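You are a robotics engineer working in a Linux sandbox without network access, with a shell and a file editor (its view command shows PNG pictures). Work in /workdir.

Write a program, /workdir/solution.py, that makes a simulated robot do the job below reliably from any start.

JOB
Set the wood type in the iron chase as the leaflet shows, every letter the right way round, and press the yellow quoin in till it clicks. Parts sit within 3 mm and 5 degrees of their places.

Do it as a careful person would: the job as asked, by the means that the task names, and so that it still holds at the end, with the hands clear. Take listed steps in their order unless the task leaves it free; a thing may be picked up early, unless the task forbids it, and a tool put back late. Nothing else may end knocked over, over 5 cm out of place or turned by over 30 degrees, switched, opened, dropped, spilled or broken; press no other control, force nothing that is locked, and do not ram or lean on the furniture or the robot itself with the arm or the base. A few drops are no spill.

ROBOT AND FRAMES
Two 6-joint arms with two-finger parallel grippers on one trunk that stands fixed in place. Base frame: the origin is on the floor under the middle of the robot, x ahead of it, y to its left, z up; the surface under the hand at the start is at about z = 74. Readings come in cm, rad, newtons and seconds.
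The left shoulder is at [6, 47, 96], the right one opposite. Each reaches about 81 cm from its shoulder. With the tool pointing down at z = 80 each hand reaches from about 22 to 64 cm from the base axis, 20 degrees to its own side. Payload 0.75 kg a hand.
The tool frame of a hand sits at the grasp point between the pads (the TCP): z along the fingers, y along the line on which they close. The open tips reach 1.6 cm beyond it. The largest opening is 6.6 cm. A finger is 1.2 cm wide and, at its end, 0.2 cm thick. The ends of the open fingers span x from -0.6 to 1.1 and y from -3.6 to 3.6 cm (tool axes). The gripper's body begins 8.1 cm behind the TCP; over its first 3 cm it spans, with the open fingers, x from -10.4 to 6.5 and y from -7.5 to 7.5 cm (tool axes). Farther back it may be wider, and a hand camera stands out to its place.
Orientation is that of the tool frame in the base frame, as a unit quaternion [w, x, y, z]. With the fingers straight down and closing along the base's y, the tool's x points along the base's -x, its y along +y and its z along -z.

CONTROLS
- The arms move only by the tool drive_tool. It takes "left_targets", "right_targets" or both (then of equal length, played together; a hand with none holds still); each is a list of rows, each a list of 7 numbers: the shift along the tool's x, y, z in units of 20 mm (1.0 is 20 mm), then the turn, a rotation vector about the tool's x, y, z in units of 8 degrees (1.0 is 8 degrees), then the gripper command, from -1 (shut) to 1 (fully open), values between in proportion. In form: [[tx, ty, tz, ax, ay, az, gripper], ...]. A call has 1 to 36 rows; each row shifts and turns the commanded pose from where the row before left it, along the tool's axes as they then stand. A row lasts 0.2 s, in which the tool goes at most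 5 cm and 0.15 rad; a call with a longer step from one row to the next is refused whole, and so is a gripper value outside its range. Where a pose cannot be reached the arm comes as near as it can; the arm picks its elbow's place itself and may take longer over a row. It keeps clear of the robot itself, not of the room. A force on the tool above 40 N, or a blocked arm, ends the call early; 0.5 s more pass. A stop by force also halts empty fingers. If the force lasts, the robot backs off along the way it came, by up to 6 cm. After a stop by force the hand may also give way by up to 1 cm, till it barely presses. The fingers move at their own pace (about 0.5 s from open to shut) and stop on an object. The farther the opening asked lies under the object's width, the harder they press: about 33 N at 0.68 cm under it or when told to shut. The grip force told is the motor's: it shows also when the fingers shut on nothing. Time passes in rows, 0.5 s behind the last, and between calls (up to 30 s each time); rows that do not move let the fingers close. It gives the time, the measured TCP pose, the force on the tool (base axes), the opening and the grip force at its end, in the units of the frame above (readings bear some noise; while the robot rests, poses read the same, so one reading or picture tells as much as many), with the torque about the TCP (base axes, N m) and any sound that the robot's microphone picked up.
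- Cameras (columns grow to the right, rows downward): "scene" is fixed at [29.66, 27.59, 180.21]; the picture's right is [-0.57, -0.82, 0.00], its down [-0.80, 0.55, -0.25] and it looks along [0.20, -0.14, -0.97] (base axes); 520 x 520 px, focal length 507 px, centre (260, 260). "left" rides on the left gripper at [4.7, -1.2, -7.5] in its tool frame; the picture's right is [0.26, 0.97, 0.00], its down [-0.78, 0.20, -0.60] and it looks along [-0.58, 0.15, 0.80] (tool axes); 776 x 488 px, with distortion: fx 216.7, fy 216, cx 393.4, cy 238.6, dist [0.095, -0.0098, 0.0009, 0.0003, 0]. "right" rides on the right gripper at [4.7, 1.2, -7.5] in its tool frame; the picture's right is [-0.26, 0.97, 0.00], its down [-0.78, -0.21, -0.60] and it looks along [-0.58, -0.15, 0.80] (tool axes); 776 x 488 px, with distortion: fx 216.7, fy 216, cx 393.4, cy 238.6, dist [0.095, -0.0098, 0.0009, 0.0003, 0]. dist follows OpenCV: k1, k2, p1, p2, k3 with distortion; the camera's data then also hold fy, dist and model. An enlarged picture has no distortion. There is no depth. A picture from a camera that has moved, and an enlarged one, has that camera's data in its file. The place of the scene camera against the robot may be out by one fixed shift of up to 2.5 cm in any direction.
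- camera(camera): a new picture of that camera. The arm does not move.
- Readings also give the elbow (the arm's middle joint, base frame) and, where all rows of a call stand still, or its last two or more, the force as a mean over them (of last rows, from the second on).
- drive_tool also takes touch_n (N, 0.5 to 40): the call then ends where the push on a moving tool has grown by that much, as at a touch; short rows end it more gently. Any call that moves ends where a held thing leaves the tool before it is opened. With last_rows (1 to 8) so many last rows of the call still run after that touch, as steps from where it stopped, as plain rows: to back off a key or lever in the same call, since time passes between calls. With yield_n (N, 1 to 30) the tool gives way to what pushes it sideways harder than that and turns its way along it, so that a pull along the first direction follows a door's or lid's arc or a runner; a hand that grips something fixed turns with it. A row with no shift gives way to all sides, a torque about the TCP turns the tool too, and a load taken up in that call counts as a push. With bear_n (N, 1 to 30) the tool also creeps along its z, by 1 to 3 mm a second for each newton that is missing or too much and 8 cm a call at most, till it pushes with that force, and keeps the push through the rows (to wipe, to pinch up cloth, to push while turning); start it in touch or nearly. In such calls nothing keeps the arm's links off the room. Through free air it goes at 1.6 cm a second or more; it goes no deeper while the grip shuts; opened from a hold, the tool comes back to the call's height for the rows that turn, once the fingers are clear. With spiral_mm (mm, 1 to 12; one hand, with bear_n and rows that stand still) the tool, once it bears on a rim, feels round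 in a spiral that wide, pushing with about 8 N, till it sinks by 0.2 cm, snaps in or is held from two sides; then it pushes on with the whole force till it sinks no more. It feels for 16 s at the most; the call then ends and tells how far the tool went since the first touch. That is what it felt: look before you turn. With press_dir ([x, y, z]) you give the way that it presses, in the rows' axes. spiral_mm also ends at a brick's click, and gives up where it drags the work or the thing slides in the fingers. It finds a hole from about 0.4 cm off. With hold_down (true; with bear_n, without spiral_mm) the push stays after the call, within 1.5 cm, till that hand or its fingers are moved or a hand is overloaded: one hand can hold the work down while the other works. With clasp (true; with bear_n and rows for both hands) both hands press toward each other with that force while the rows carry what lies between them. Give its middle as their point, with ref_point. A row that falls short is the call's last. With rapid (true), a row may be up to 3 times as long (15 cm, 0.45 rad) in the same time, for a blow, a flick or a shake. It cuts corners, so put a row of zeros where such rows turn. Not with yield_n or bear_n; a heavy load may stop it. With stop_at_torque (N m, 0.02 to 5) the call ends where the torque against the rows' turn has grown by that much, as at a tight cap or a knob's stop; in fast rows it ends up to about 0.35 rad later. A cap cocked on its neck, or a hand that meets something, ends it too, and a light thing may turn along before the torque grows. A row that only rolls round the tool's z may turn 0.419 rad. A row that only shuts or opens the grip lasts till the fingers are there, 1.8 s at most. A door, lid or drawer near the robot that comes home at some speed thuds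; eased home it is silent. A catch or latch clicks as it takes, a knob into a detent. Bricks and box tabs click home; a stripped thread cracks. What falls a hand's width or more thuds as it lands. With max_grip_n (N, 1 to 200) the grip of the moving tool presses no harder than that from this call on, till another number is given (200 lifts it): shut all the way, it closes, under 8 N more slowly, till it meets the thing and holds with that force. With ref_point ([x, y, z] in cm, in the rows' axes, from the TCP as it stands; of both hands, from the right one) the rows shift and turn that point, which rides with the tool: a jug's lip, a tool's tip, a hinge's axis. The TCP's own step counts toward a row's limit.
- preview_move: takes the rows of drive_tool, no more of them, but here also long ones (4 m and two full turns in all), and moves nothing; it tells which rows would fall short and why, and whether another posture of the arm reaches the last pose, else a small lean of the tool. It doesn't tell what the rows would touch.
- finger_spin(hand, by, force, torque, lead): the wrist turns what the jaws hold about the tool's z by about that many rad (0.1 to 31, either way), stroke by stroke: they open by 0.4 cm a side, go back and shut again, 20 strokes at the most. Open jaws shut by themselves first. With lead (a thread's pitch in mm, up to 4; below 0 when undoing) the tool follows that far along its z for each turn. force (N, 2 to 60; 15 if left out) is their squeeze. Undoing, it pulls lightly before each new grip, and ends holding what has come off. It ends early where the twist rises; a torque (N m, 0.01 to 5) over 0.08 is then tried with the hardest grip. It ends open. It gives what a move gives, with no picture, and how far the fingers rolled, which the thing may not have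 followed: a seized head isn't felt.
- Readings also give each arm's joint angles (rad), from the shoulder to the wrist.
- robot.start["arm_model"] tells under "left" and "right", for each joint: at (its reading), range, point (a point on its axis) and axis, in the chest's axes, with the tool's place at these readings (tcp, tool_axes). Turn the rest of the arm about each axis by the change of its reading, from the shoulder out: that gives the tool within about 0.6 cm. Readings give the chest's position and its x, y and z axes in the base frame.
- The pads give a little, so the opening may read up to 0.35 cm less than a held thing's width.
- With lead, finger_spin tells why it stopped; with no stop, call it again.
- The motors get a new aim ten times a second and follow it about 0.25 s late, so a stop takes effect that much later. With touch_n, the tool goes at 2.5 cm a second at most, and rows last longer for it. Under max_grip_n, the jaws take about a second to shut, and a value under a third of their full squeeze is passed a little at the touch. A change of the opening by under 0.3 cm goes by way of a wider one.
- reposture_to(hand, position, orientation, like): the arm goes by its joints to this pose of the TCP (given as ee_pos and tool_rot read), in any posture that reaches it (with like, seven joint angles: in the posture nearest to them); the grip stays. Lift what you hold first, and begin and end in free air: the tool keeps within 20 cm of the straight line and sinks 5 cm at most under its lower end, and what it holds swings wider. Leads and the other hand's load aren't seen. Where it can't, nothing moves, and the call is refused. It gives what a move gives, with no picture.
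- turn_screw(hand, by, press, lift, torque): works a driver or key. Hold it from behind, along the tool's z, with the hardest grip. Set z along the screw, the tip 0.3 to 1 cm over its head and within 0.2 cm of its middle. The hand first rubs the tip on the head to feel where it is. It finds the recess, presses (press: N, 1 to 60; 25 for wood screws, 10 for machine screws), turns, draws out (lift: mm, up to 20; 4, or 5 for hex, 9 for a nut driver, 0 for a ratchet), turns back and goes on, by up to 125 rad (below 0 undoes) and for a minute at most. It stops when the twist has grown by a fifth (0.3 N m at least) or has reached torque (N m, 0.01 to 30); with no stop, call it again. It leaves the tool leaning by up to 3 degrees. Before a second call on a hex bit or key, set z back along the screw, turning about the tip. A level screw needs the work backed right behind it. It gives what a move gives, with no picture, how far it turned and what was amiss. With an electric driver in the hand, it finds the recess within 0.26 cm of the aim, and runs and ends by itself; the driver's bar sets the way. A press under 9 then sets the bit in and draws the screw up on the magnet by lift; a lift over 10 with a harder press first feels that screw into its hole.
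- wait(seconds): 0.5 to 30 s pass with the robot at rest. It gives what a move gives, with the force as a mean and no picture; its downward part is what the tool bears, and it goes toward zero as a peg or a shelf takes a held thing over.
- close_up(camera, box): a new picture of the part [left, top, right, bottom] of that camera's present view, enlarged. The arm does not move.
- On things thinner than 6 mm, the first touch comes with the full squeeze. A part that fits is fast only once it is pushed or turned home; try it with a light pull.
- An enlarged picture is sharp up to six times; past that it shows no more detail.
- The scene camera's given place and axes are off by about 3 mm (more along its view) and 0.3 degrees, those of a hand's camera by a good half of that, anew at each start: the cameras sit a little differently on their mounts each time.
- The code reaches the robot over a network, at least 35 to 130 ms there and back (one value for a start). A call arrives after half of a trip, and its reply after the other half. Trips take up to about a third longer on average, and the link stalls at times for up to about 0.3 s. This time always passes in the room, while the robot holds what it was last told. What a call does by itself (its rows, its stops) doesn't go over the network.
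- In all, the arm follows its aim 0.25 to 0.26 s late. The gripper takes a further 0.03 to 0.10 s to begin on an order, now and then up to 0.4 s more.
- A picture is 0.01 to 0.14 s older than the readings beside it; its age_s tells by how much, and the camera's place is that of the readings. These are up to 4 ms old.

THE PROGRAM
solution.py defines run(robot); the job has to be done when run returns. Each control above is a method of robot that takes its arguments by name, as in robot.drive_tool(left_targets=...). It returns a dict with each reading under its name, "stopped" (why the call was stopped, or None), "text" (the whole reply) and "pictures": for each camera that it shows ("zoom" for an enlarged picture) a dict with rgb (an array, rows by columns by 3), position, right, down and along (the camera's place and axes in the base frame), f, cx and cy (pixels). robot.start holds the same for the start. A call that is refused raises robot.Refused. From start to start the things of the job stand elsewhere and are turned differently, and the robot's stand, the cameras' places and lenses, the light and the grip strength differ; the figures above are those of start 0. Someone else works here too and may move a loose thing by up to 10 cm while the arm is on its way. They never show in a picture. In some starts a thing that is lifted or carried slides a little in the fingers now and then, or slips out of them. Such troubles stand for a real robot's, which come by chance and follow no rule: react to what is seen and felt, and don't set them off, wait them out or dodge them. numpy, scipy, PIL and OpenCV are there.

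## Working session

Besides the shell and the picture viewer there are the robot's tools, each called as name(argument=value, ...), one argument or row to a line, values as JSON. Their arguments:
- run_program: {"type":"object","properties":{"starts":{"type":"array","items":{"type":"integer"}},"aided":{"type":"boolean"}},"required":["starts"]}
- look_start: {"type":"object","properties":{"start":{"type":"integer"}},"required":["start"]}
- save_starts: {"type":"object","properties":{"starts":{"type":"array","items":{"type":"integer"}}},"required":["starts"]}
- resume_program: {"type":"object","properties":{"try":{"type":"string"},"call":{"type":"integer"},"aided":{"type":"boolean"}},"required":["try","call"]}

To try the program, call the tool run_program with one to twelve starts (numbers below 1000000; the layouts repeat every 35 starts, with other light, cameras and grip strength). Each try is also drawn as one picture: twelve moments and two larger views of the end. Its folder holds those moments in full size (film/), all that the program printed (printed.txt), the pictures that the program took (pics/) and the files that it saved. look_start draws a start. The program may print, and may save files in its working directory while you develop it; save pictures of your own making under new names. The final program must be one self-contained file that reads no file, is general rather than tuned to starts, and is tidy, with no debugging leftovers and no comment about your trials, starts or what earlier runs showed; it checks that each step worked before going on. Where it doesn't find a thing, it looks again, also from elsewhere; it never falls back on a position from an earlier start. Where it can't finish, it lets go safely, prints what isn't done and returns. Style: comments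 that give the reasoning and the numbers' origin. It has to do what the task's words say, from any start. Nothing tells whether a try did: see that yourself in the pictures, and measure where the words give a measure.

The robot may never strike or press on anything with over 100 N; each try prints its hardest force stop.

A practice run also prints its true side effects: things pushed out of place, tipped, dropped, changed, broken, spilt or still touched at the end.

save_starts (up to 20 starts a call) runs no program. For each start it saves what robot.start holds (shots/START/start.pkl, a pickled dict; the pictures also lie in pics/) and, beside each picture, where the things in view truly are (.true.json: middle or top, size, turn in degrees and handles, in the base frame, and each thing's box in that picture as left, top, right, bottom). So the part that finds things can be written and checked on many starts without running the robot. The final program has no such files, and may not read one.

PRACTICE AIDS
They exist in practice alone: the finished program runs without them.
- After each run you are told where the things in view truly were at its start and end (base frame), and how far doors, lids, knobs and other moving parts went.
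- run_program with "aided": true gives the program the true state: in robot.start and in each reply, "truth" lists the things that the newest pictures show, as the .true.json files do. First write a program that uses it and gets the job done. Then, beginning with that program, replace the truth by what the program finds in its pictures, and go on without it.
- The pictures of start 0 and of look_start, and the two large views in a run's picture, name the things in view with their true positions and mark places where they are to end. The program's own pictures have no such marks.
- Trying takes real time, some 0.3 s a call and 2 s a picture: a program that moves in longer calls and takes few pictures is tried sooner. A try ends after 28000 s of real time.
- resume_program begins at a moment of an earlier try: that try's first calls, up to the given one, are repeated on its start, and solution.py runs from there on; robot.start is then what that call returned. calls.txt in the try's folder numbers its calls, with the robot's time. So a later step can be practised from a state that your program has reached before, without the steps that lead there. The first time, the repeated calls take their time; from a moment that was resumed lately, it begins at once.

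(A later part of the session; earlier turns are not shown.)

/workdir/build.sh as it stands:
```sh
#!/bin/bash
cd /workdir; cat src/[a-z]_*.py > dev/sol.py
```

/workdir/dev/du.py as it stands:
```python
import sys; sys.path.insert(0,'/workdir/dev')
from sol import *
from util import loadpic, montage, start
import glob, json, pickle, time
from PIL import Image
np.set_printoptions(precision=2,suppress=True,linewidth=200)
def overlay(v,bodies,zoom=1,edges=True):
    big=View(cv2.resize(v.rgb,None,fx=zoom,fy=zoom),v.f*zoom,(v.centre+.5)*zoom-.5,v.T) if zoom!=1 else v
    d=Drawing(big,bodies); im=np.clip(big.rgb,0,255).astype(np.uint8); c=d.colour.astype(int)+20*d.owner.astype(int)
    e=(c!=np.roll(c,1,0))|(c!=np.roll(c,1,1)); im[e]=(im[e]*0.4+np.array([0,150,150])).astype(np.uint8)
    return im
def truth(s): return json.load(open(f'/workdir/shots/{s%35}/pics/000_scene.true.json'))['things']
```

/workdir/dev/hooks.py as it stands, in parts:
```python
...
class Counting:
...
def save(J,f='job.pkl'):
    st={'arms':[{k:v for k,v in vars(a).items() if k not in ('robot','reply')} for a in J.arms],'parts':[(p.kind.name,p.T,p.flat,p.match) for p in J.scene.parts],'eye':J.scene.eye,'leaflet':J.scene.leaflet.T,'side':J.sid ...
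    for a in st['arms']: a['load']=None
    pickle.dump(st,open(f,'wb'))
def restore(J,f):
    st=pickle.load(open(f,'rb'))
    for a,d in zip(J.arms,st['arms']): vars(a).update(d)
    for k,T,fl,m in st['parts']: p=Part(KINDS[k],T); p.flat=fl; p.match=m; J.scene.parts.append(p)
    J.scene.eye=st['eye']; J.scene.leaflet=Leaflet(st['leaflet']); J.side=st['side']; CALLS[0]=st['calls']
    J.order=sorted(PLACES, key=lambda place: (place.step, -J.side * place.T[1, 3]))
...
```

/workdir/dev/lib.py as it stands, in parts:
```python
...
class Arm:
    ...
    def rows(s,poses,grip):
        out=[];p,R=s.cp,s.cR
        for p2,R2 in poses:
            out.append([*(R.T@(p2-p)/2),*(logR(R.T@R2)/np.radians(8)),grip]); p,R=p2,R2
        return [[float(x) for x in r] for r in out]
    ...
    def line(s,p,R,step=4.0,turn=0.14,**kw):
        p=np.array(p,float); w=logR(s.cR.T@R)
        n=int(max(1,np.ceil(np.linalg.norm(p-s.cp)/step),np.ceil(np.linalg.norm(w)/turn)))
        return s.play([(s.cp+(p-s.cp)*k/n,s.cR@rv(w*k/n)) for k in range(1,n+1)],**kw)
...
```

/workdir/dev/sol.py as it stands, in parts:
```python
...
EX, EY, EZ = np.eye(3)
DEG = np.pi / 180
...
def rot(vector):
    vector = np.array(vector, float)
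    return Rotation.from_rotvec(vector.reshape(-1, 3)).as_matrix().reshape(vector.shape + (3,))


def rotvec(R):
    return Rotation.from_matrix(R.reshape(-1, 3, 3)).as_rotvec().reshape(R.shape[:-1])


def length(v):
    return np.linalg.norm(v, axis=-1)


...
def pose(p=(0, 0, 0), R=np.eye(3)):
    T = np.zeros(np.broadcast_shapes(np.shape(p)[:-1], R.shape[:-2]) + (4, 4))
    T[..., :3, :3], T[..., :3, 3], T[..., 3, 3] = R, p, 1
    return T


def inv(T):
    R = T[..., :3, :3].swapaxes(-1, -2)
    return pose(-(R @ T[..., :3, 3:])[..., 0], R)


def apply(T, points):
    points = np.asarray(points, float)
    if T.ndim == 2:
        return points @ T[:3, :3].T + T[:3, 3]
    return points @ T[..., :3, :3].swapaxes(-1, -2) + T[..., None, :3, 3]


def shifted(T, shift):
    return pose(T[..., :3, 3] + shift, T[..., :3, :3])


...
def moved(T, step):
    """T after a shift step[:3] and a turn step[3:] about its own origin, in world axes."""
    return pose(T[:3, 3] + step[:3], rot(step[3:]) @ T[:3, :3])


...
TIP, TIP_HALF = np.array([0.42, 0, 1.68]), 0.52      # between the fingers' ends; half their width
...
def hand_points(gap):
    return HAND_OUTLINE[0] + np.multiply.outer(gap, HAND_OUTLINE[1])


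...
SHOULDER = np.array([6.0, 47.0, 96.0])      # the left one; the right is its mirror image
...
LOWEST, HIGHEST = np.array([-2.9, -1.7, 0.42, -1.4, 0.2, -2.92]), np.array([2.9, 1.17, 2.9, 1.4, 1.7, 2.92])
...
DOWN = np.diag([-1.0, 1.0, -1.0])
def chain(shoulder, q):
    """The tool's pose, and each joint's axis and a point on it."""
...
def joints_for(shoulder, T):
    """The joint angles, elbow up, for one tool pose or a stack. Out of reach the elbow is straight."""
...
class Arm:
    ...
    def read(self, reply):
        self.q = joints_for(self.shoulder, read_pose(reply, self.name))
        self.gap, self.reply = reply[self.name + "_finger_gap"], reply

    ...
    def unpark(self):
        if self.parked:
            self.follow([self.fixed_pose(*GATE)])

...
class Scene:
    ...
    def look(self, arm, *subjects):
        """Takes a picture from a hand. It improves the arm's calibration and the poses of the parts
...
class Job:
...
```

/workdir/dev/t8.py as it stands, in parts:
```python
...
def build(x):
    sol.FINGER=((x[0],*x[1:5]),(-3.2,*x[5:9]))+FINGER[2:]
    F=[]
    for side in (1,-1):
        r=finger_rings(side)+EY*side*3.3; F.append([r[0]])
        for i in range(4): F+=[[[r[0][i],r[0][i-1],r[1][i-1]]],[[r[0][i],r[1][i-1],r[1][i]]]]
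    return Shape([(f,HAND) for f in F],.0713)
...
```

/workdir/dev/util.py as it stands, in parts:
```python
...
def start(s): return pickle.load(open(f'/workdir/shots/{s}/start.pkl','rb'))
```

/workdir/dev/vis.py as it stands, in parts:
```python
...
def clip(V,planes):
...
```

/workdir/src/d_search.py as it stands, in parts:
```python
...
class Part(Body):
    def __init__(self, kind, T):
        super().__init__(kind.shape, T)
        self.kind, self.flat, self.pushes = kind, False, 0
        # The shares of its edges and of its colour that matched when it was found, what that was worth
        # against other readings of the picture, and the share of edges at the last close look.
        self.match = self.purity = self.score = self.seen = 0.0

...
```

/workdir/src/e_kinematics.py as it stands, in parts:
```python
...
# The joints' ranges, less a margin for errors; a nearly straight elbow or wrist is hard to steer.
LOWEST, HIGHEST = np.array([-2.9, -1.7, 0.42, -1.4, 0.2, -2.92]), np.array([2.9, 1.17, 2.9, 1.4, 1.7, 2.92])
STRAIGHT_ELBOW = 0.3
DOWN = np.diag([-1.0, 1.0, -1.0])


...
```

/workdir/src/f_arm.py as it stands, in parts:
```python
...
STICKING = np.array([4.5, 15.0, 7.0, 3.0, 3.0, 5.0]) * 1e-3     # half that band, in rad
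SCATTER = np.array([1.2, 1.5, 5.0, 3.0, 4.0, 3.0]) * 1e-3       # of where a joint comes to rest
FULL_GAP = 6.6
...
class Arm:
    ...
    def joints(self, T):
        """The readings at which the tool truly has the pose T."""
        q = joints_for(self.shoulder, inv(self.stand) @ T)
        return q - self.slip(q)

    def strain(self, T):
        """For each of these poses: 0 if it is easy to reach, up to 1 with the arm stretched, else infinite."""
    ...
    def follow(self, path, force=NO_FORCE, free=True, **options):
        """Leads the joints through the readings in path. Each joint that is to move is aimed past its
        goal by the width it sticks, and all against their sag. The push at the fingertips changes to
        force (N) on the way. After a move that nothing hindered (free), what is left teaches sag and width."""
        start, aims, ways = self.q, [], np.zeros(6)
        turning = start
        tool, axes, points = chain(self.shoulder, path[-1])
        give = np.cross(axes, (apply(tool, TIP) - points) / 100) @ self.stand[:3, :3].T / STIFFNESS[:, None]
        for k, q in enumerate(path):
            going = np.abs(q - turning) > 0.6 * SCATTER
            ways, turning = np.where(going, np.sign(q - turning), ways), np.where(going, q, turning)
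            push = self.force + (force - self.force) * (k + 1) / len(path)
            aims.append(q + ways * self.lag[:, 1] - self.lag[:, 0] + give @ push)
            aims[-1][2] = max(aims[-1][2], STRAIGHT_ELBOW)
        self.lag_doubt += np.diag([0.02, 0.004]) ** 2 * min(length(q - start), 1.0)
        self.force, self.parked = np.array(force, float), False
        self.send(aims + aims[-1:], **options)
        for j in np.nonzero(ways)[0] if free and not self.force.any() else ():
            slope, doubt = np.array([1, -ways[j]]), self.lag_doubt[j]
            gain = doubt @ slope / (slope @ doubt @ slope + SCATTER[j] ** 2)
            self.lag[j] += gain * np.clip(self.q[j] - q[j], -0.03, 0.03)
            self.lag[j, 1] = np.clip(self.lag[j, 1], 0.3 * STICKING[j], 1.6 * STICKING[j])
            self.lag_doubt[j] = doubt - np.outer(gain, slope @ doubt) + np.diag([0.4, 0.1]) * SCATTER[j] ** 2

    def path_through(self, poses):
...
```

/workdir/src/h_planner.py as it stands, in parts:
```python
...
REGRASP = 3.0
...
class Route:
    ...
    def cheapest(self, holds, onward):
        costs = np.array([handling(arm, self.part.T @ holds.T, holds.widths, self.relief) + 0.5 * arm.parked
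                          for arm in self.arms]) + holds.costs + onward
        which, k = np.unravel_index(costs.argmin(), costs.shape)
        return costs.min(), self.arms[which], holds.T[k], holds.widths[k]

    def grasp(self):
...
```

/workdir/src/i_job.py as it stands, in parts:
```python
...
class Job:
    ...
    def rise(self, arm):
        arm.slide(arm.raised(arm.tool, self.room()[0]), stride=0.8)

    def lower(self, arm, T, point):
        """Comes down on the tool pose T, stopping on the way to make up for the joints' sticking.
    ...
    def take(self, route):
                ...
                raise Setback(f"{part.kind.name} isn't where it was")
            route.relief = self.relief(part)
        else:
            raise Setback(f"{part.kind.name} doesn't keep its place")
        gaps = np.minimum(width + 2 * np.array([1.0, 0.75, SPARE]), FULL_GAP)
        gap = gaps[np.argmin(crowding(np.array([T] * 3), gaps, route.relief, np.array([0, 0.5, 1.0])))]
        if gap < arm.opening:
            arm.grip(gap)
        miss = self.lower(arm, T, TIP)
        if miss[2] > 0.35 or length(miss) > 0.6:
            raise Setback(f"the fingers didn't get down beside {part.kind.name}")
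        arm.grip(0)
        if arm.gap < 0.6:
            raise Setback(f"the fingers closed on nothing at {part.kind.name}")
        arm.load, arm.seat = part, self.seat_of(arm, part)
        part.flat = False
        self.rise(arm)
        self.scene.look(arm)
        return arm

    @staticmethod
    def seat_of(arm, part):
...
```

```bash
cd /workdir && cat > dev/x3.py <<'E'
from hooks import *
def rows_to(a,poses):
    last=a.ordered; rows=[]
    for T in poses:
        D=inv(last)@T; rows.append([*map(float,np.r_[D[:3,3]/2,rotvec(D[:3,:3])/(8*DEG)]),1.0]); last=T
    return rows
def run(robot):
    C=Counting(robot); C.start=start(0)
    J=Job(C); restore(J,'/workdir/runs/015_start14/st/69.pkl')
    a=J.arms[1]; a.unpark()
    q=np.array([0.93,0.24,2.43,-0.72,0.55,-1.15]); T=chain(a.shoulder,q)[0]
    print(T)
    r=robot.preview_move(right_targets=rows_to(a,[shifted(T,EZ*z) for z in (8,4,2,1,0,-1,-2,-4)]))
    print(r)
E
cat > solution.py <<'E'
import sys; sys.path.insert(0,'/workdir/dev')
import os; os.environ['OMP_NUM_THREADS']='1'
import importlib
def run(robot): importlib.import_module(open('/workdir/dev/which').read().strip()).run(robot)
E
echo x3 > dev/which; ./build.sh
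```

```text
(no output)
```

resume_program(
  try="015_start14",
  call=69,
)

```text
start 14: the program ran to its end; ended at 170 s after 1 calls; force stops 0; side effects: none; picture: runs/017_start14/film.png
truly, at the start (base frame, cm): letter m block middle [42.7, -23.7, 76.1], turned -93.0 degrees; letter e block middle [28.2, -29.3, 76.1], turned 152.0 degrees; letter r block middle [39.9, 23.7, 76.1], turned -111.0 degrees; letter r block middle [32.9, -15.4, 76.1], turned -138.0 degrees; letter y block middle [51.2, 28.6, 76.1], turned -109.0 degrees; spacing strip middle [28.6, 26.8, 75.5], turned -98.0 degrees; star ornament middle [56.4, -20.6, 75.6], turned -59.0 degrees; letter a block middle [52.5, -27.9, 76.1], turned -26.0 degrees; letter n block middle [55.7, -13.2, 75.7], turned 34.0 degrees; letter d block middle [56.7, -6.7, 75.2], turned -144.0 degrees; star ornament middle [56.2, 17.2, 75.6], turned -166.0 degrees; spacing strip middle [26.7, -17.6, 75.5], turned -83.0 degrees; letter b block middle [30.4, 14.3, 76.1], turned 15.0 degrees; letter r block middle [34.9, -33.7, 75.6], turned 148.0 degrees; letter i block middle [57.1, -0.3, 75.2], turned -67.0 degrees; letter g block middle [49.8, 38.5, 75.2], turned 2.0 degrees
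truly, at the end (base frame, cm): letter m block middle [49.0, -5.6, 76.4], turned -90.0 degrees; letter e block middle [28.2, -29.3, 76.1], turned 152.0 degrees; letter r block middle [39.9, 23.7, 76.1], turned -111.0 degrees; letter r block middle [32.9, -15.4, 76.1], turned -138.0 degrees; letter y block middle [51.2, 28.6, 76.1], turned -109.0 degrees; spacing strip middle [28.6, 26.8, 75.5], turned -98.0 degrees; star ornament middle [56.4, -20.6, 75.6], turned -59.0 degrees; letter a block middle [52.5, -27.9, 76.1], turned -26.0 degrees; letter n block middle [55.7, -13.2, 75.7], turned 34.0 degrees; letter d block middle [56.7, -6.7, 75.2], turned -144.0 degrees; star ornament middle [56.2, 17.2, 75.6], turned -166.0 degrees; spacing strip middle [26.7, -17.6, 75.5], turned -83.0 degrees; letter b block middle [30.4, 14.3, 76.1], turned 15.0 degrees; letter r block middle [34.9, -33.7, 75.6], turned 148.0 degrees; letter i block middle [57.1, -0.3, 75.2], turned -67.0 degrees; letter g block middle [49.8, 38.5, 75.2], turned 2.0 degrees
[[  0.86  -0.42   0.3   27.83]
 [ -0.38  -0.91  -0.18 -29.24]
 [  0.34   0.04  -0.94  78.26]
 [  0.     0.     0.     1.  ]]
{'stopped': None, 'text': 'right hand would fall short: row 1, 2, 3, 4, 5, 6, 7, 8 (row 1: joint 6 at its end (1 is at the shoulder); short by 20.3 cm and 1.292 rad; no clear posture reaches the last pose from here; it does with the tool turned by [-0.157, 0.471, -0.14] rad about the base axes)', 'right hand would fall short': 'row 1, 2, 3, 4, 5, 6, 7, 8 (row 1: joint 6 at its end (1 is at the shoulder); short by 20.3 cm and 1.292 rad; no clear posture reaches the last pose from here; it does with the tool turned by [-0.157, 0.471, -0.14] rad about the base axes)', 'pictures': {}}
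```

```bash
cd /workdir && cat > dev/x3.py <<'E'
from hooks import *
def rows_to(a,poses):
    last=a.ordered; rows=[]
    for T in poses:
        D=inv(last)@T; rows.append([*map(float,np.r_[D[:3,3]/2,rotvec(D[:3,:3])/(8*DEG)]),1.0]); last=T
    return rows
def run(robot):
    C=Counting(robot); C.start=start(0)
    J=Job(C); restore(J,'/workdir/runs/015_start14/st/69.pkl')
    a=J.arms[1]; a.unpark()
    q=np.array([0.93,0.24,2.43,-0.72,0.55,-1.15]); T=chain(a.shoulder,q)[0]
    q0=joints_for(a.shoulder,a.ordered)
    for spin in (0,0.5,1,2,3,-0.5,-1):
        X=T@pose(R=rot(EZ*spin))
        q1=joints_for(a.shoulder,shifted(X,EZ*10))
        t=time.time()
        r=robot.preview_move(right_targets=rows_to(a,[chain(a.shoulder,q0+(q1-q0)*k/10)[0] for k in range(1,11)]+[shifted(X,EZ*z) for z in (8,6,4,3,2,1,0,-1,-2,-3,-4)]))
        print(spin,'%.1f'%(time.time()-t),r['text'])
E
```

```text
(no output)
```

resume_program(
  try="015_start14",
  call=69,
)

```text
start 14: the program ran to its end; ended at 170 s after 7 calls; force stops 0; side effects: none; picture: runs/018_start14/film.png
truly, at the start (base frame, cm): letter m block middle [42.7, -23.7, 76.1], turned -93.0 degrees; letter e block middle [28.2, -29.3, 76.1], turned 152.0 degrees; letter r block middle [39.9, 23.7, 76.1], turned -111.0 degrees; letter r block middle [32.9, -15.4, 76.1], turned -138.0 degrees; letter y block middle [51.2, 28.6, 76.1], turned -109.0 degrees; spacing strip middle [28.6, 26.8, 75.5], turned -98.0 degrees; star ornament middle [56.4, -20.6, 75.6], turned -59.0 degrees; letter a block middle [52.5, -27.9, 76.1], turned -26.0 degrees; letter n block middle [55.7, -13.2, 75.7], turned 34.0 degrees; letter d block middle [56.7, -6.7, 75.2], turned -144.0 degrees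; star ornament middle [56.2, 17.2, 75.6], turned -166.0 degrees; spacing strip middle [26.7, -17.6, 75.5], turned -83.0 degrees; letter b block middle [30.4, 14.3, 76.1], turned 15.0 degrees; letter r block middle [34.9, -33.7, 75.6], turned 148.0 degrees; letter i block middle [57.1, -0.3, 75.2], turned -67.0 degrees; letter g block middle [49.8, 38.5, 75.2], turned 2.0 degrees
truly, at the end (base frame, cm): letter m block middle [49.0, -5.6, 76.4], turned -90.0 degrees; letter e block middle [28.2, -29.3, 76.1], turned 152.0 degrees; letter r block middle [39.9, 23.7, 76.1], turned -111.0 degrees; letter r block middle [32.9, -15.4, 76.1], turned -138.0 degrees; letter y block middle [51.2, 28.6, 76.1], turned -109.0 degrees; spacing strip middle [28.6, 26.8, 75.5], turned -98.0 degrees; star ornament middle [56.4, -20.6, 75.6], turned -59.0 degrees; letter a block middle [52.5, -27.9, 76.1], turned -26.0 degrees; letter n block middle [55.7, -13.2, 75.7], turned 34.0 degrees; letter d block middle [56.7, -6.7, 75.2], turned -144.0 degrees; star ornament middle [56.2, 17.2, 75.6], turned -166.0 degrees; spacing strip middle [26.7, -17.6, 75.5], turned -83.0 degrees; letter b block middle [30.4, 14.3, 76.1], turned 15.0 degrees; letter r block middle [34.9, -33.7, 75.6], turned 148.0 degrees; letter i block middle [57.1, -0.3, 75.2], turned -67.0 degrees; letter g block middle [49.8, 38.5, 75.2], turned 2.0 degrees
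0 1.2 right hand would fall short: row 18, 19, 20, 21 (row 18: the arm would meet the robot's body; short by 1.1 cm and 0.0 rad; no clear posture reaches the last pose from here; it does with the tool turned by [-0.157, 0.471, -0.14] rad about the base axes)
0.5 0.2 right hand would fall short: row 18, 19, 20, 21 (row 18: the arm would meet the robot's body; short by 0.5 cm and 0.0 rad; no clear posture reaches the last pose from here; it does with the tool turned by [-0.14, 0.209, -0.087] rad about the base axes)
1 0.2 right hand would fall short: row 19, 20, 21 (row 19: the arm would meet the robot's body; short by 0.6 cm and 0.0 rad; no clear posture reaches the last pose from here; it does with the tool turned by [-0.192, 0.14, -0.087] rad about the base axes)
2 0.1 every row is in reach
3 0.1 every row is in reach
-0.5 0.3 right hand would fall short: row 18, 19, 20, 21 (row 18: the arm would meet the robot's body; short by 0.6 cm and 0.0 rad; no clear posture reaches the last pose from here; it does with the tool turned by [-0.017, 0.506, -0.105] rad about the base axes)
-1 0.3 right hand would fall short: row 19, 20, 21 (row 19: the arm would meet the robot's body; short by 0.6 cm and 0.0 rad; no clear posture reaches the last pose from here; it does with the tool turned by [-0.122, 0.209, -0.087] rad about the base axes)
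```

```bash
cd /workdir && cat > dev/x3.py <<'E'
from hooks import *
import re
def rows_to(a,poses):
    last=a.ordered; rows=[]
    for T in poses:
        D=inv(last)@T; rows.append([*map(float,np.r_[D[:3,3]/2,rotvec(D[:3,:3])/(8*DEG)]),1.0]); last=T
    return rows
def run(robot):
    C=Counting(robot); C.start=start(0)
    J=Job(C); restore(J,'/workdir/runs/015_start14/st/69.pkl')
    a=J.arms[1]; a.unpark()
    q0=joints_for(a.shoulder,a.ordered); out=[]; rng=np.random.default_rng(0)
    for n in range(900):
        y=rng.uniform(-45,25); z=rng.uniform(76,86) if n%3 else rng.uniform(76,105)
        R=rot(rot(EZ*rng.uniform(0,6.28))@EX*rng.uniform(0,45)*DEG)@rot(EZ*rng.uniform(0,6.28))@DOWN
        X=pose((42,y,z),R); q1=joints_for(a.shoulder,X)
        if not ((q1>LOWEST)&(q1<HIGHEST)).all(): continue
        P=[chain(a.shoulder,q0+(q1-q0)*k/8)[0] for k in range(1,9)]+[shifted(X,-EX*d) for d in np.arange(1,29)]
        r=robot.preview_move(right_targets=rows_to(a,P))['text']
        m=re.search(r'\(row (\d+): (.*?); short by ([\d.]+) cm',r)
        out.append((P[int(m[1])-1],int(m[1]),m[2],float(m[3])) if m else (P[-1],99,'',0))
    pickle.dump(out,open('/workdir/dev/prev.pkl','wb'))
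    import collections; print(collections.Counter(o[2] for o in out))
E
```

```text
(no output)
```

resume_program(
  try="015_start14",
  call=69,
)

```text
start 14: the program ran to its end; ended at 212 s after 487 calls; force stops 0; side effects: none; picture: runs/019_start14/film.png
truly, at the start (base frame, cm): letter m block middle [42.7, -23.7, 76.1], turned -93.0 degrees; letter e block middle [28.2, -29.3, 76.1], turned 152.0 degrees; letter r block middle [39.9, 23.7, 76.1], turned -111.0 degrees; letter r block middle [32.9, -15.4, 76.1], turned -138.0 degrees; letter y block middle [51.2, 28.6, 76.1], turned -109.0 degrees; spacing strip middle [28.6, 26.8, 75.5], turned -98.0 degrees; star ornament middle [56.4, -20.6, 75.6], turned -59.0 degrees; letter a block middle [52.5, -27.9, 76.1], turned -26.0 degrees; letter n block middle [55.7, -13.2, 75.7], turned 34.0 degrees; letter d block middle [56.7, -6.7, 75.2], turned -144.0 degrees; star ornament middle [56.2, 17.2, 75.6], turned -166.0 degrees; spacing strip middle [26.7, -17.6, 75.5], turned -83.0 degrees; letter b block middle [30.4, 14.3, 76.1], turned 15.0 degrees; letter r block middle [34.9, -33.7, 75.6], turned 148.0 degrees; letter i block middle [57.1, -0.3, 75.2], turned -67.0 degrees; letter g block middle [49.8, 38.5, 75.2], turned 2.0 degrees
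truly, at the end (base frame, cm): letter m block middle [49.0, -5.6, 76.4], turned -90.0 degrees; letter e block middle [28.2, -29.3, 76.1], turned 152.0 degrees; letter r block middle [39.9, 23.7, 76.1], turned -111.0 degrees; letter r block middle [32.9, -15.4, 76.1], turned -138.0 degrees; letter y block middle [51.2, 28.6, 76.1], turned -109.0 degrees; spacing strip middle [28.6, 26.8, 75.5], turned -98.0 degrees; star ornament middle [56.4, -20.6, 75.6], turned -59.0 degrees; letter a block middle [52.5, -27.9, 76.1], turned -26.0 degrees; letter n block middle [55.7, -13.2, 75.7], turned 34.0 degrees; letter d block middle [56.7, -6.7, 75.2], turned -144.0 degrees; star ornament middle [56.2, 17.2, 75.6], turned -166.0 degrees; spacing strip middle [26.7, -17.6, 75.5], turned -83.0 degrees; letter b block middle [30.4, 14.3, 76.1], turned 15.0 degrees; letter r block middle [34.9, -33.7, 75.6], turned 148.0 degrees; letter i block middle [57.1, -0.3, 75.2], turned -67.0 degrees; letter g block middle [49.8, 38.5, 75.2], turned 2.0 degrees
Counter({"the arm would meet the robot's body": 371, '': 92, 'joint 6 at its end (1 is at the shoulder)': 23, 'joint 4 at its end (1 is at the shoulder)': 1})
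```

View /workdir/runs/016_start14/film.png

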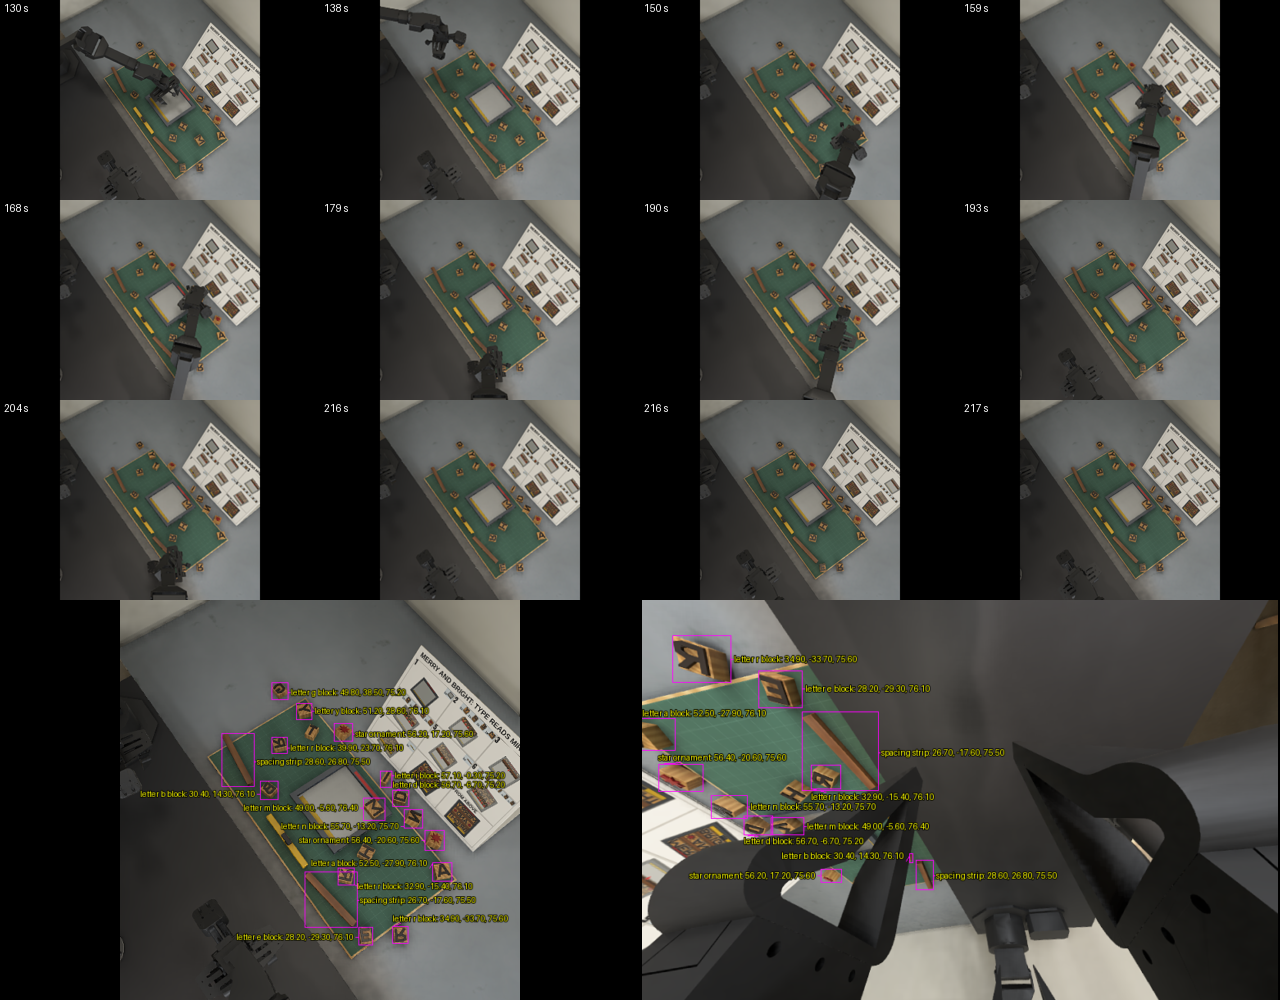

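```bash
cd /workdir && cat > dev/b1.py <<'E'
from du import *
out=pickle.load(open('/workdir/dev/prev.pkl','rb'))
hit=[(shifted(T,EX*s),r) for T,r,w,s in out if 'body' in w and r>8]
free=[T for T,r,w,s in out if r==99]
print(len(hit),len(free))
P=hand_points(6.6)
import matplotlib; matplotlib.use('Agg'); import matplotlib.pyplot as plt
fig,ax=plt.subplots(1,3,figsize=(18,6))
for T,r in hit:
    pts=apply(T,np.vstack([P,[(0,0,-20)]])); k=pts[:,0].argmin(); p=pts[k]
    c='r' if k<120 else 'g' if k<138 else 'b' if k<147 else 'm' if k<159 else 'k'
    ax[0].plot(p[1],p[0],'.',c=c); ax[1].plot(p[2],p[0],'.',c=c); ax[2].plot(p[1],p[2],'.',c=c)
for T in free:
    pts=apply(T,P); p=pts[pts[:,0].argmin()]; ax[2].plot(p[1],p[2],'x',c='c')
plt.savefig('/workdir/pics/body.png',dpi=70)
E
cd dev && OMP_NUM_THREADS=1 python b1.py
```

```text
371 92Traceback (most recent call last):
  File "/workdir/dev/b1.py", line 7, in <module>
    import matplotlib; matplotlib.use('Agg'); import matplotlib.pyplot as plt
    ^^^^^^^^^^^^^^^^^
ModuleNotFoundError: No module named 'matplotlib'
```

```bash
cd /workdir && cat > dev/b1.py <<'E'
from du import *
from scipy.optimize import least_squares
out=pickle.load(open('/workdir/dev/prev.pkl','rb'))
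hit=np.array([shifted(T,EX*s) for T,r,w,s in out if 'body' in w and r>8])
free=np.array([T for T,r,w,s in out if r==99])
P=np.vstack([hand_points(6.6),[(0,0,-20)]])
im=np.full((600,1500,3),255,np.uint8)
def dot(k,u,v,c): cv2.circle(im,(int(k*500+u),int(v)),2,c,-1)
for T in hit:
    pts=apply(T,P); k=pts[:,0].argmin(); p=pts[k]
    c=(255,0,0) if k<120 else (0,160,0) if k<138 else (0,0,255) if k<147 else (255,0,255) if k<159 else (0,0,0)
    dot(0,250+p[1]*5,500-p[0]*15,c); dot(1,(p[2]-70)*10,500-p[0]*15,c); dot(2,250+p[1]*5,550-(p[2]-70)*10,c)
for T in free:
    pts=apply(T,P); p=pts[pts[:,0].argmin()]; dot(2,250+p[1]*5,550-(p[2]-70)*10,(0,220,220))
for x in range(0,35,5): cv2.line(im,(0,500-x*15),(1000,500-x*15),(200,200,200)); cv2.putText(im,str(x),(0,500-x*15),0,.4,(0,0,0))
for z in range(70,120,10): cv2.putText(im,str(z),(500+(z-70)*10,590),0,.4,(0,0,0)); cv2.putText(im,str(z),(1000,550-(z-70)*10),0,.4,(0,0,0))
for y in range(-40,50,20): cv2.putText(im,str(y),(250+y*5,590),0,.4,(0,0,0)); cv2.putText(im,str(y),(1250+y*5,590),0,.4,(0,0,0))
Image.fromarray(im).save('/workdir/pics/body.png')
E
cd dev && OMP_NUM_THREADS=1 python b1.py
```

```text
(no output)
```

View /workdir/pics/body.png

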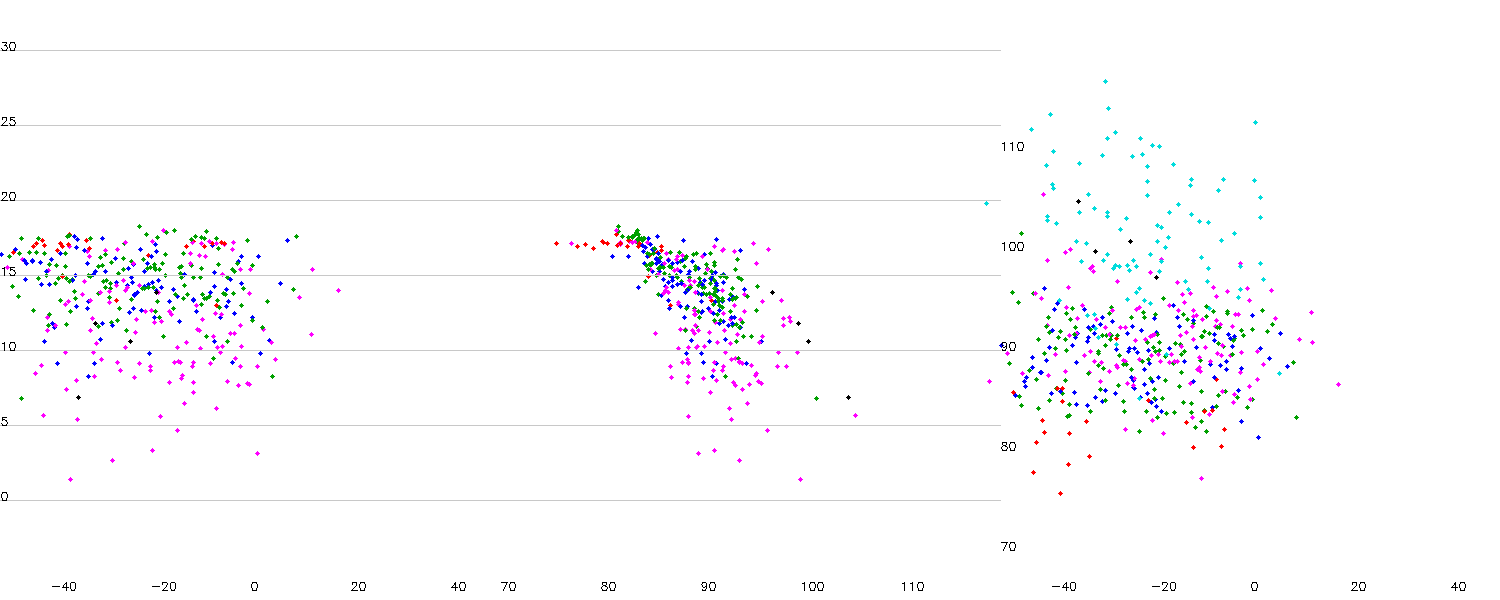

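```bash
cd /workdir && cat > dev/b2.py <<'E'
from du import *
out=pickle.load(open('/workdir/dev/prev.pkl','rb'))
hit=np.array([shifted(T,EX*s) for T,r,w,s in out if 'body' in w and r>8])
free=np.array([T for T,r,w,s in out if r==99])
P=hand_points(6.6)
H=apply(hit,P); F=apply(free,P)
for X0,Z0 in ((15,82),(15,83),(15,84),(16,83),(16,84),(16,85),(14,82),(17,85)):
    def d(p): return length(np.maximum(p[...,[0,2]]-(X0,Z0),0)).min(1)
    print(X0,Z0,np.percentile(d(H),[0,5,25,50,75,90,95,98,100]),np.percentile(d(F),[0,5,25]))
dd=length(np.maximum(H[...,[0,2]]-(15,83),0)).min(1)
for k in np.argsort(-dd)[:15]: print(dd[k].round(1),hit[k][:3,3],hit[k][:3,2],hit[k][:3,0],joints_for(SHOULDER*(1,-1,1),hit[k]))
E
cd dev && OMP_NUM_THREADS=1 python b2.py
```

```text
15 82 [ 0.75  1.88  2.16  2.48  2.82  3.25  3.78  5.38 11.86] [1.27 1.68 4.69]
15 83 [ 0.    1.32  1.79  2.08  2.51  2.83  3.2   4.55 10.86] [0.27 0.68 3.69]
15 84 [0.   0.59 1.35 1.76 2.27 2.61 2.93 3.89 9.86] [0.   0.   2.69]
16 83 [ 0.    0.65  0.92  1.25  1.62  2.02  2.64  4.16 10.86] [0.27 0.63 3.69]
16 84 [0.   0.18 0.58 0.91 1.39 1.7  2.1  3.33 9.86] [0.   0.   2.69]
16 85 [0.   0.   0.15 0.6  1.14 1.56 1.91 2.53 8.86] [0.   0.   1.69]
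14 82 [ 0.81  2.55  3.01  3.33  3.7   4.09  4.39  5.92 11.86] [1.27 1.83 4.76]
17 85 [0.   0.   0.   0.   0.32 0.67 1.02 1.98 8.86] [0.   0.   1.69]
10.9 [ 15.3  -40.97  96.02] [ 0.12  0.48 -0.87] [-0.07 -0.87 -0.49] [-0.47 -1.    2.7   0.5   1.57 -1.98]
9.6 [ 17.7 -36.7  95.4] [ 0.55  0.27 -0.79] [ 0.77 -0.54  0.34] [ 1.42 -1.15  2.8  -0.58  1.14 -1.06]
6.5 [ 16.2  -40.63  92.2 ] [-0.04  0.33 -0.94] [ 0.86 -0.47 -0.2 ] [-0.02 -0.8   2.71  0.35  1.29 -2.73]
6.2 [ 25.2  -39.68  82.63] [ 0.2   0.1  -0.97] [ 0.95 -0.26  0.17] [ 0.33 -0.24  2.76  0.09  0.4  -2.64]
5.3 [ 30.6  -44.15  83.13] [ 0.48 -0.1  -0.87] [0.69 0.66 0.3 ] [ 0.31 -0.17  2.79 -1.28  0.26 -2.31]
4.8 [ 22.7  -36.98  88.48] [ 0.55 -0.21 -0.81] [0.51 0.85 0.13] [ 1.19 -0.38  2.75 -0.81  0.95 -2.4 ]
4.7 [ 19.9  -36.97  89.94] [ 0.65 -0.13 -0.75] [-0.39  0.78 -0.48] [ 1.5  -0.51  2.82 -0.83  1.12  2.95]
4.7 [ 21.8  -39.35  87.85] [ 0.22  0.38 -0.9 ] [ 0.65 -0.75 -0.15] [ 0.01 -0.62  2.84  0.57  0.77 -2.63]
4.4 [ 26.5  -36.74  81.51] [ 0.31  0.07 -0.95] [ 0.95 -0.1   0.31] [ 0.56 -0.13  2.76 -0.49  0.24 -2.03]
4.3 [ 26.8  -42.91  83.73] [ 0.4   0.34 -0.85] [ 0.17 -0.94 -0.3 ] [-0.21 -0.27  2.87  1.21  0.46 -2.97]
4.3 [ 23.2  -43.98  79.98] [ 0.04  0.02 -1.  ] [-0.96 -0.26 -0.05] [ 0.16 -0.11  2.77  0.03  0.44 -0.13]
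4.2 [ 21.9  -36.94  85.4 ] [ 0.29  0.19 -0.94] [ 0.89 -0.42  0.19] [ 0.56 -0.51  2.85  0.01  0.45 -2.18]
4.0 [ 29.8  -37.29  81.79] [ 0.3   0.38 -0.87] [0.75 0.47 0.47] [ 0.12 -0.04  2.73  1.37  0.36  1.36]
3.9 [ 25.1  -44.73  82.66] [ 0.25  0.03 -0.97] [-0.6   0.79 -0.13] [ 0.12 -0.3   2.82 -0.01  0.36  1.04]
3.6 [ 23.   -36.44  81.93] [ 0.01  0.67 -0.74] [-0.87 -0.36 -0.34] [-0.17  0.08  2.77  1.13  0.83 -1.7 ]
```

```bash
cd /workdir && ls runs/016_start14; sed -n 70,78p runs/016_start14/calls.txt | cut -c1-400; cat dev/p1.py
```

```text
calls.txt
film
film.png
joints.txt
log.txt
moves.pkl
ov
pics
printed.txt
solution.py
st
70 175.9 s drive_tool
71 179.0 s drive_tool
72 179.0 s close_up
73 181.3 s drive_tool
74 182.1 s drive_tool
75 182.9 s drive_tool
76 184.3 s drive_tool
77 185.2 s reposture_to
78 190.0 s drive_tool
from hooks import *
bases=pickle.load(open('dev/bases.pkl','rb'))
class R: pass
def setup(s):
    r=R(); r.start=start(s); arms=[Arm(r,'left'),Arm(r,'right')]; b,eye,LT=bases[s]; th=truth(s)
    # correct the camera shift with the strips that lie at their usual place
    v=View.of(r.start['pictures']['scene']); v.T=eye; parts=[]
    for t in th:
        n=t['name']; k=KINDS['*' if 'star' in n else 'strip' if 'strip' in n else n.split()[1].upper()]
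        c=np.array(t['centre'],float); c[2]-=0.15*(not k.long)
        parts.append(Part(k,pose(c,rot(EZ*(t['yaw']+90)*DEG))))
    best=None
    w=warmth(v,Drawing(v,[BENCH])); w=cv2.GaussianBlur(np.clip(w,0,1),(0,0),4)
    for dx in np.arange(-3,3.1,.25):
        for dy in np.arange(-3,3.1,.25):
            B=shifted(b,(dx,dy,0)); sc=sample(w,v.pixels(apply(B,[p.middle for p in parts]))[None]).sum()
            if best is None or sc>best[0]: best=(sc,B)
    for a in arms: a.base=best[1]
    for p in parts:
        p.T=best[1]@p.T; p.T[2,3]=max(p.T[2,3],ground(*p.middle[:2])+p.kind.half[2])
    return arms,parts,Leaflet(LT)
if __name__=='__main__':
  for s in map(int,sys.argv[1:]):
    t0=time.time(); arms,parts,leaf=setup(s); side=-1 if inv(arms[0].base)[1,3]>0 else 1; out=[]; done=[]
    for pl in sorted(PLACES,key=lambda p:(p.step,-side*p.T[1,3])):
        c=[p for p in parts if p.kind is pl.kind]
        if not c: c=[Part(pl.kind,pose((-16.5,0,pl.kind.half[2])))]; parts.append(c[0])
        res=[]
        for p in c:
            rel=Relief([q for q in parts if q is not p]+done,leaf); B=Berth(pl,side,rel); r=Route(arms,p,rel,B); cost,arm,h,w=r.grasp()
            e=0; direct=B.best_ways(arm,h[None],np.array([w]))[0][0]; e=direct if np.isfinite(direct) else 0
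            res.append((cost,p,e,direct>6))
        cost,p,e,re=min(res,key=lambda x:x[0]); parts.remove(p); done.append(Part(pl.kind,shifted(pl.T,(0,.1*side,0))))
        out+=['%s%s%.0f/%.0f'%(pl.kind.name[:2],'+' if re else ':',cost,0 if re else e)+('(%.0f,%.0f,y%.0f)'%(*p.middle[:2],rotvec(p.T[:3,:3])[2]/DEG) if cost>8 else '')] if cost>4 else []
    print(s,inv(arms[0].base)[:2,3].round(0),' '.join(out),'%.0fs'%(time.time()-t0),flush=True)
```

```bash
cd /workdir && python - <<'E'
import re
def sub(f,a,b):
    s=open(f).read(); assert s.count(a)==1,(f,a,s.count(a)); open(f,'w').write(s.replace(a,b))
sub('src/e_kinematics.py',"np.array([2.9, 1.17, 2.9, 1.4, 1.7, 2.92])","np.array([2.9, 1.17, 2.62, 1.4, 1.7, 2.92])")
sub('src/e_kinematics.py',"STRAIGHT_ELBOW = 0.3\n","STRAIGHT_ELBOW = 0.3\nTRUNK_X, TRUNK_Z = 19.0, 87.0               # preview_move keeps the hand 1.5 cm less far from the robot's stand\n")
sub('src/f_arm.py',"""        q = joints_for(self.shoulder, inv(self.stand) @ T)
        read = q - self.errors[:6]
        within = ((np.minimum(q, read) > LOWEST) & (np.maximum(q, read) < HIGHEST)).all(-1)
""","""        T = inv(self.stand) @ T
        q = joints_for(self.shoulder, T)
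        read = q - self.errors[:6]
        within = ((np.minimum(q, read) > LOWEST) & (np.maximum(q, read) < HIGHEST)).all(-1)
        near = within & (T[:, 0, 3] < TRUNK_X + 17)
        x, _, z = np.moveaxis(apply(T[near], hand_points(FULL_GAP)[::3]), -1, 0)
        within[near] = ((x > TRUNK_X) | (z > TRUNK_Z)).all(-1)
""")
sub('src/f_arm.py',"""        for j in np.nonzero(ways)[0] if free and not self.force.any() else ():
            slope, doubt = np.array([1, -ways[j]]), self.lag_doubt[j]
            gain = doubt @ slope / (slope @ doubt @ slope + SCATTER[j] ** 2)
            self.lag[j] += gain * np.clip(self.q[j] - q[j], -0.03, 0.03)
            self.lag[j, 1] = np.clip(self.lag[j, 1], 0.3 * STICKING[j], 1.6 * STICKING[j])
            self.lag_doubt[j] = doubt - np.outer(gain, slope @ doubt) + np.diag([0.4, 0.1]) * SCATTER[j] ** 2
""","""        if free and not self.force.any():
            self.learn_lag(self.q - path[-1], ways)

    def learn_lag(self, left, ways):
        \"\"\"A Kalman filter for each joint that has moved. A miss far beyond the scatter means that
        something held the arm back, and teaches nothing.\"\"\"
        slopes = np.c_[np.ones(6), -ways]
        spread = np.einsum("ji,jik,jk->j", slopes, self.lag_doubt, slopes) + SCATTER ** 2
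        if (np.abs(left) > 3 * np.sqrt(spread) + STICKING)[ways != 0].sum() > 1:
            return
        for j in np.nonzero(ways)[0]:
            doubt = self.lag_doubt[j]
            gain = doubt @ slopes[j] / spread[j]
            self.lag[j] = np.clip(self.lag[j] + gain * left[j], (-0.035, 0.3 * STICKING[j]), (0.035, 1.6 * STICKING[j]))
            self.lag_doubt[j] = doubt - np.outer(gain, slopes[j] @ doubt) + np.diag([0.4, 0.1]) * SCATTER[j] ** 2
""")
sub('src/d_search.py',"        self.kind, self.flat, self.pushes = kind, False, 0\n","        self.kind, self.flat, self.pushes = kind, False, 0\n        self.failed = []        # the holds on it that didn't work\n")
sub('src/h_planner.py',"""                          for arm in self.arms]) + holds.costs + onward
""","""                          for arm in self.arms]) + holds.costs + onward
        for T in self.part.failed:
            costs += REGRASP * ((holds.T[:, :3, :3] * T[:3, :3]).sum((1, 2)) > 1 + 2 * np.cos(16 * DEG))
""")
sub('src/i_job.py',"""        miss = self.lower(arm, T, TIP)
        if miss[2] > 0.35""","""        part.failed.append(hold)
        miss = self.lower(arm, T, TIP)
        if miss[2] > 0.35""")
sub('src/i_job.py',"""        self.rise(arm)
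        self.scene.look(arm)
        return arm
""","""        self.rise(arm)
        self.scene.look(arm)
        part.failed.pop()
        return arm
""")
E
python - <<'E'
import sys; sys.path.insert(0,'/workdir/dev')
import os; os.system('/workdir/build.sh')
from du import *
print(hand_points(6.6)[::3][-14:])
E
echo x2 > dev/which; echo '{"from":"015_start14/st/69.pkl","n":6}' > dev/cfg.json
```

```text
[[  2.48  -5.82  -6.72]
 [ -1.9   -7.5   -8.1 ]
 [ -1.9   -1.88  -8.1 ]
 [ -1.9    3.75  -8.1 ]
 [  1.9   -7.5   -8.1 ]
 [  1.9   -1.88  -8.1 ]
 [  1.9    3.75  -8.1 ]
 [  4.7   -2.5   -7.2 ]
 [  6.5   -2.5   -8.2 ]
 [  6.5   -2.5   -9.6 ]
 [ -6.    -2.5   -9.4 ]
 [ -8.1   -2.5   -9.5 ]
 [-10.2   -2.5   -9.75]
 [-11.4   -2.5  -12.4 ]]
```

```bash
cd /workdir && sed -i 's/hand_points(FULL_GAP)\[::3\]/hand_points(FULL_GAP)/' src/f_arm.py && ./build.sh
```

```text
(no output)
```

resume_program(
  try="015_start14",
  call=69,
)

```text
start 14: the program ran to its end; ended at 361 s after 111 calls; force stops 0; side effects: none; picture: runs/020_start14/film.png
truly, at the start (base frame, cm): letter m block middle [42.7, -23.7, 76.1], turned -93.0 degrees; letter e block middle [28.2, -29.3, 76.1], turned 152.0 degrees; letter r block middle [39.9, 23.7, 76.1], turned -111.0 degrees; letter r block middle [32.9, -15.4, 76.1], turned -138.0 degrees; letter y block middle [51.2, 28.6, 76.1], turned -109.0 degrees; spacing strip middle [28.6, 26.8, 75.5], turned -98.0 degrees; star ornament middle [56.4, -20.6, 75.6], turned -59.0 degrees; letter a block middle [52.5, -27.9, 76.1], turned -26.0 degrees; letter n block middle [55.7, -13.2, 75.7], turned 34.0 degrees; letter d block middle [56.7, -6.7, 75.2], turned -144.0 degrees; star ornament middle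 [56.2, 17.2, 75.6], turned -166.0 degrees; spacing strip middle [26.7, -17.6, 75.5], turned -83.0 degrees; letter b block middle [30.4, 14.3, 76.1], turned 15.0 degrees; letter r block middle [34.9, -33.7, 75.6], turned 148.0 degrees; letter i block middle [57.1, -0.3, 75.2], turned -67.0 degrees; letter g block middle [49.8, 38.5, 75.2], turned 2.0 degrees
truly, at the end (base frame, cm): letter m block middle [49.2, -5.9, 76.4], turned -91.0 degrees; letter e block middle [49.3, -2.4, 76.4], turned -91.0 degrees; letter r block middle [49.4, 3.5, 76.4], turned -91.0 degrees; letter r block middle [49.3, 0.5, 76.4], turned -91.0 degrees; letter y block middle [49.5, 6.6, 76.4], turned -91.0 degrees; spacing strip middle [28.6, 26.8, 75.5], turned -98.0 degrees; star ornament middle [56.4, -20.6, 75.6], turned -59.0 degrees; letter a block middle [52.5, -27.9, 76.1], turned -26.0 degrees; letter n block middle [55.7, -13.2, 75.7], turned 34.0 degrees; letter d block middle [56.7, -6.7, 75.2], turned -144.0 degrees; star ornament middle [56.3, 17.3, 75.6], turned -166.0 degrees; spacing strip middle [46.8, 0.2, 75.8], turned -91.0 degrees; letter b block middle [30.4, 14.3, 76.1], turned 15.0 degrees; letter r block middle [34.9, -33.7, 75.6], turned 148.0 degrees; letter i block middle [57.1, -0.3, 75.2], turned -67.0 degrees; letter g block middle [49.8, 38.5, 75.2], turned 2.0 degrees
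[]
```

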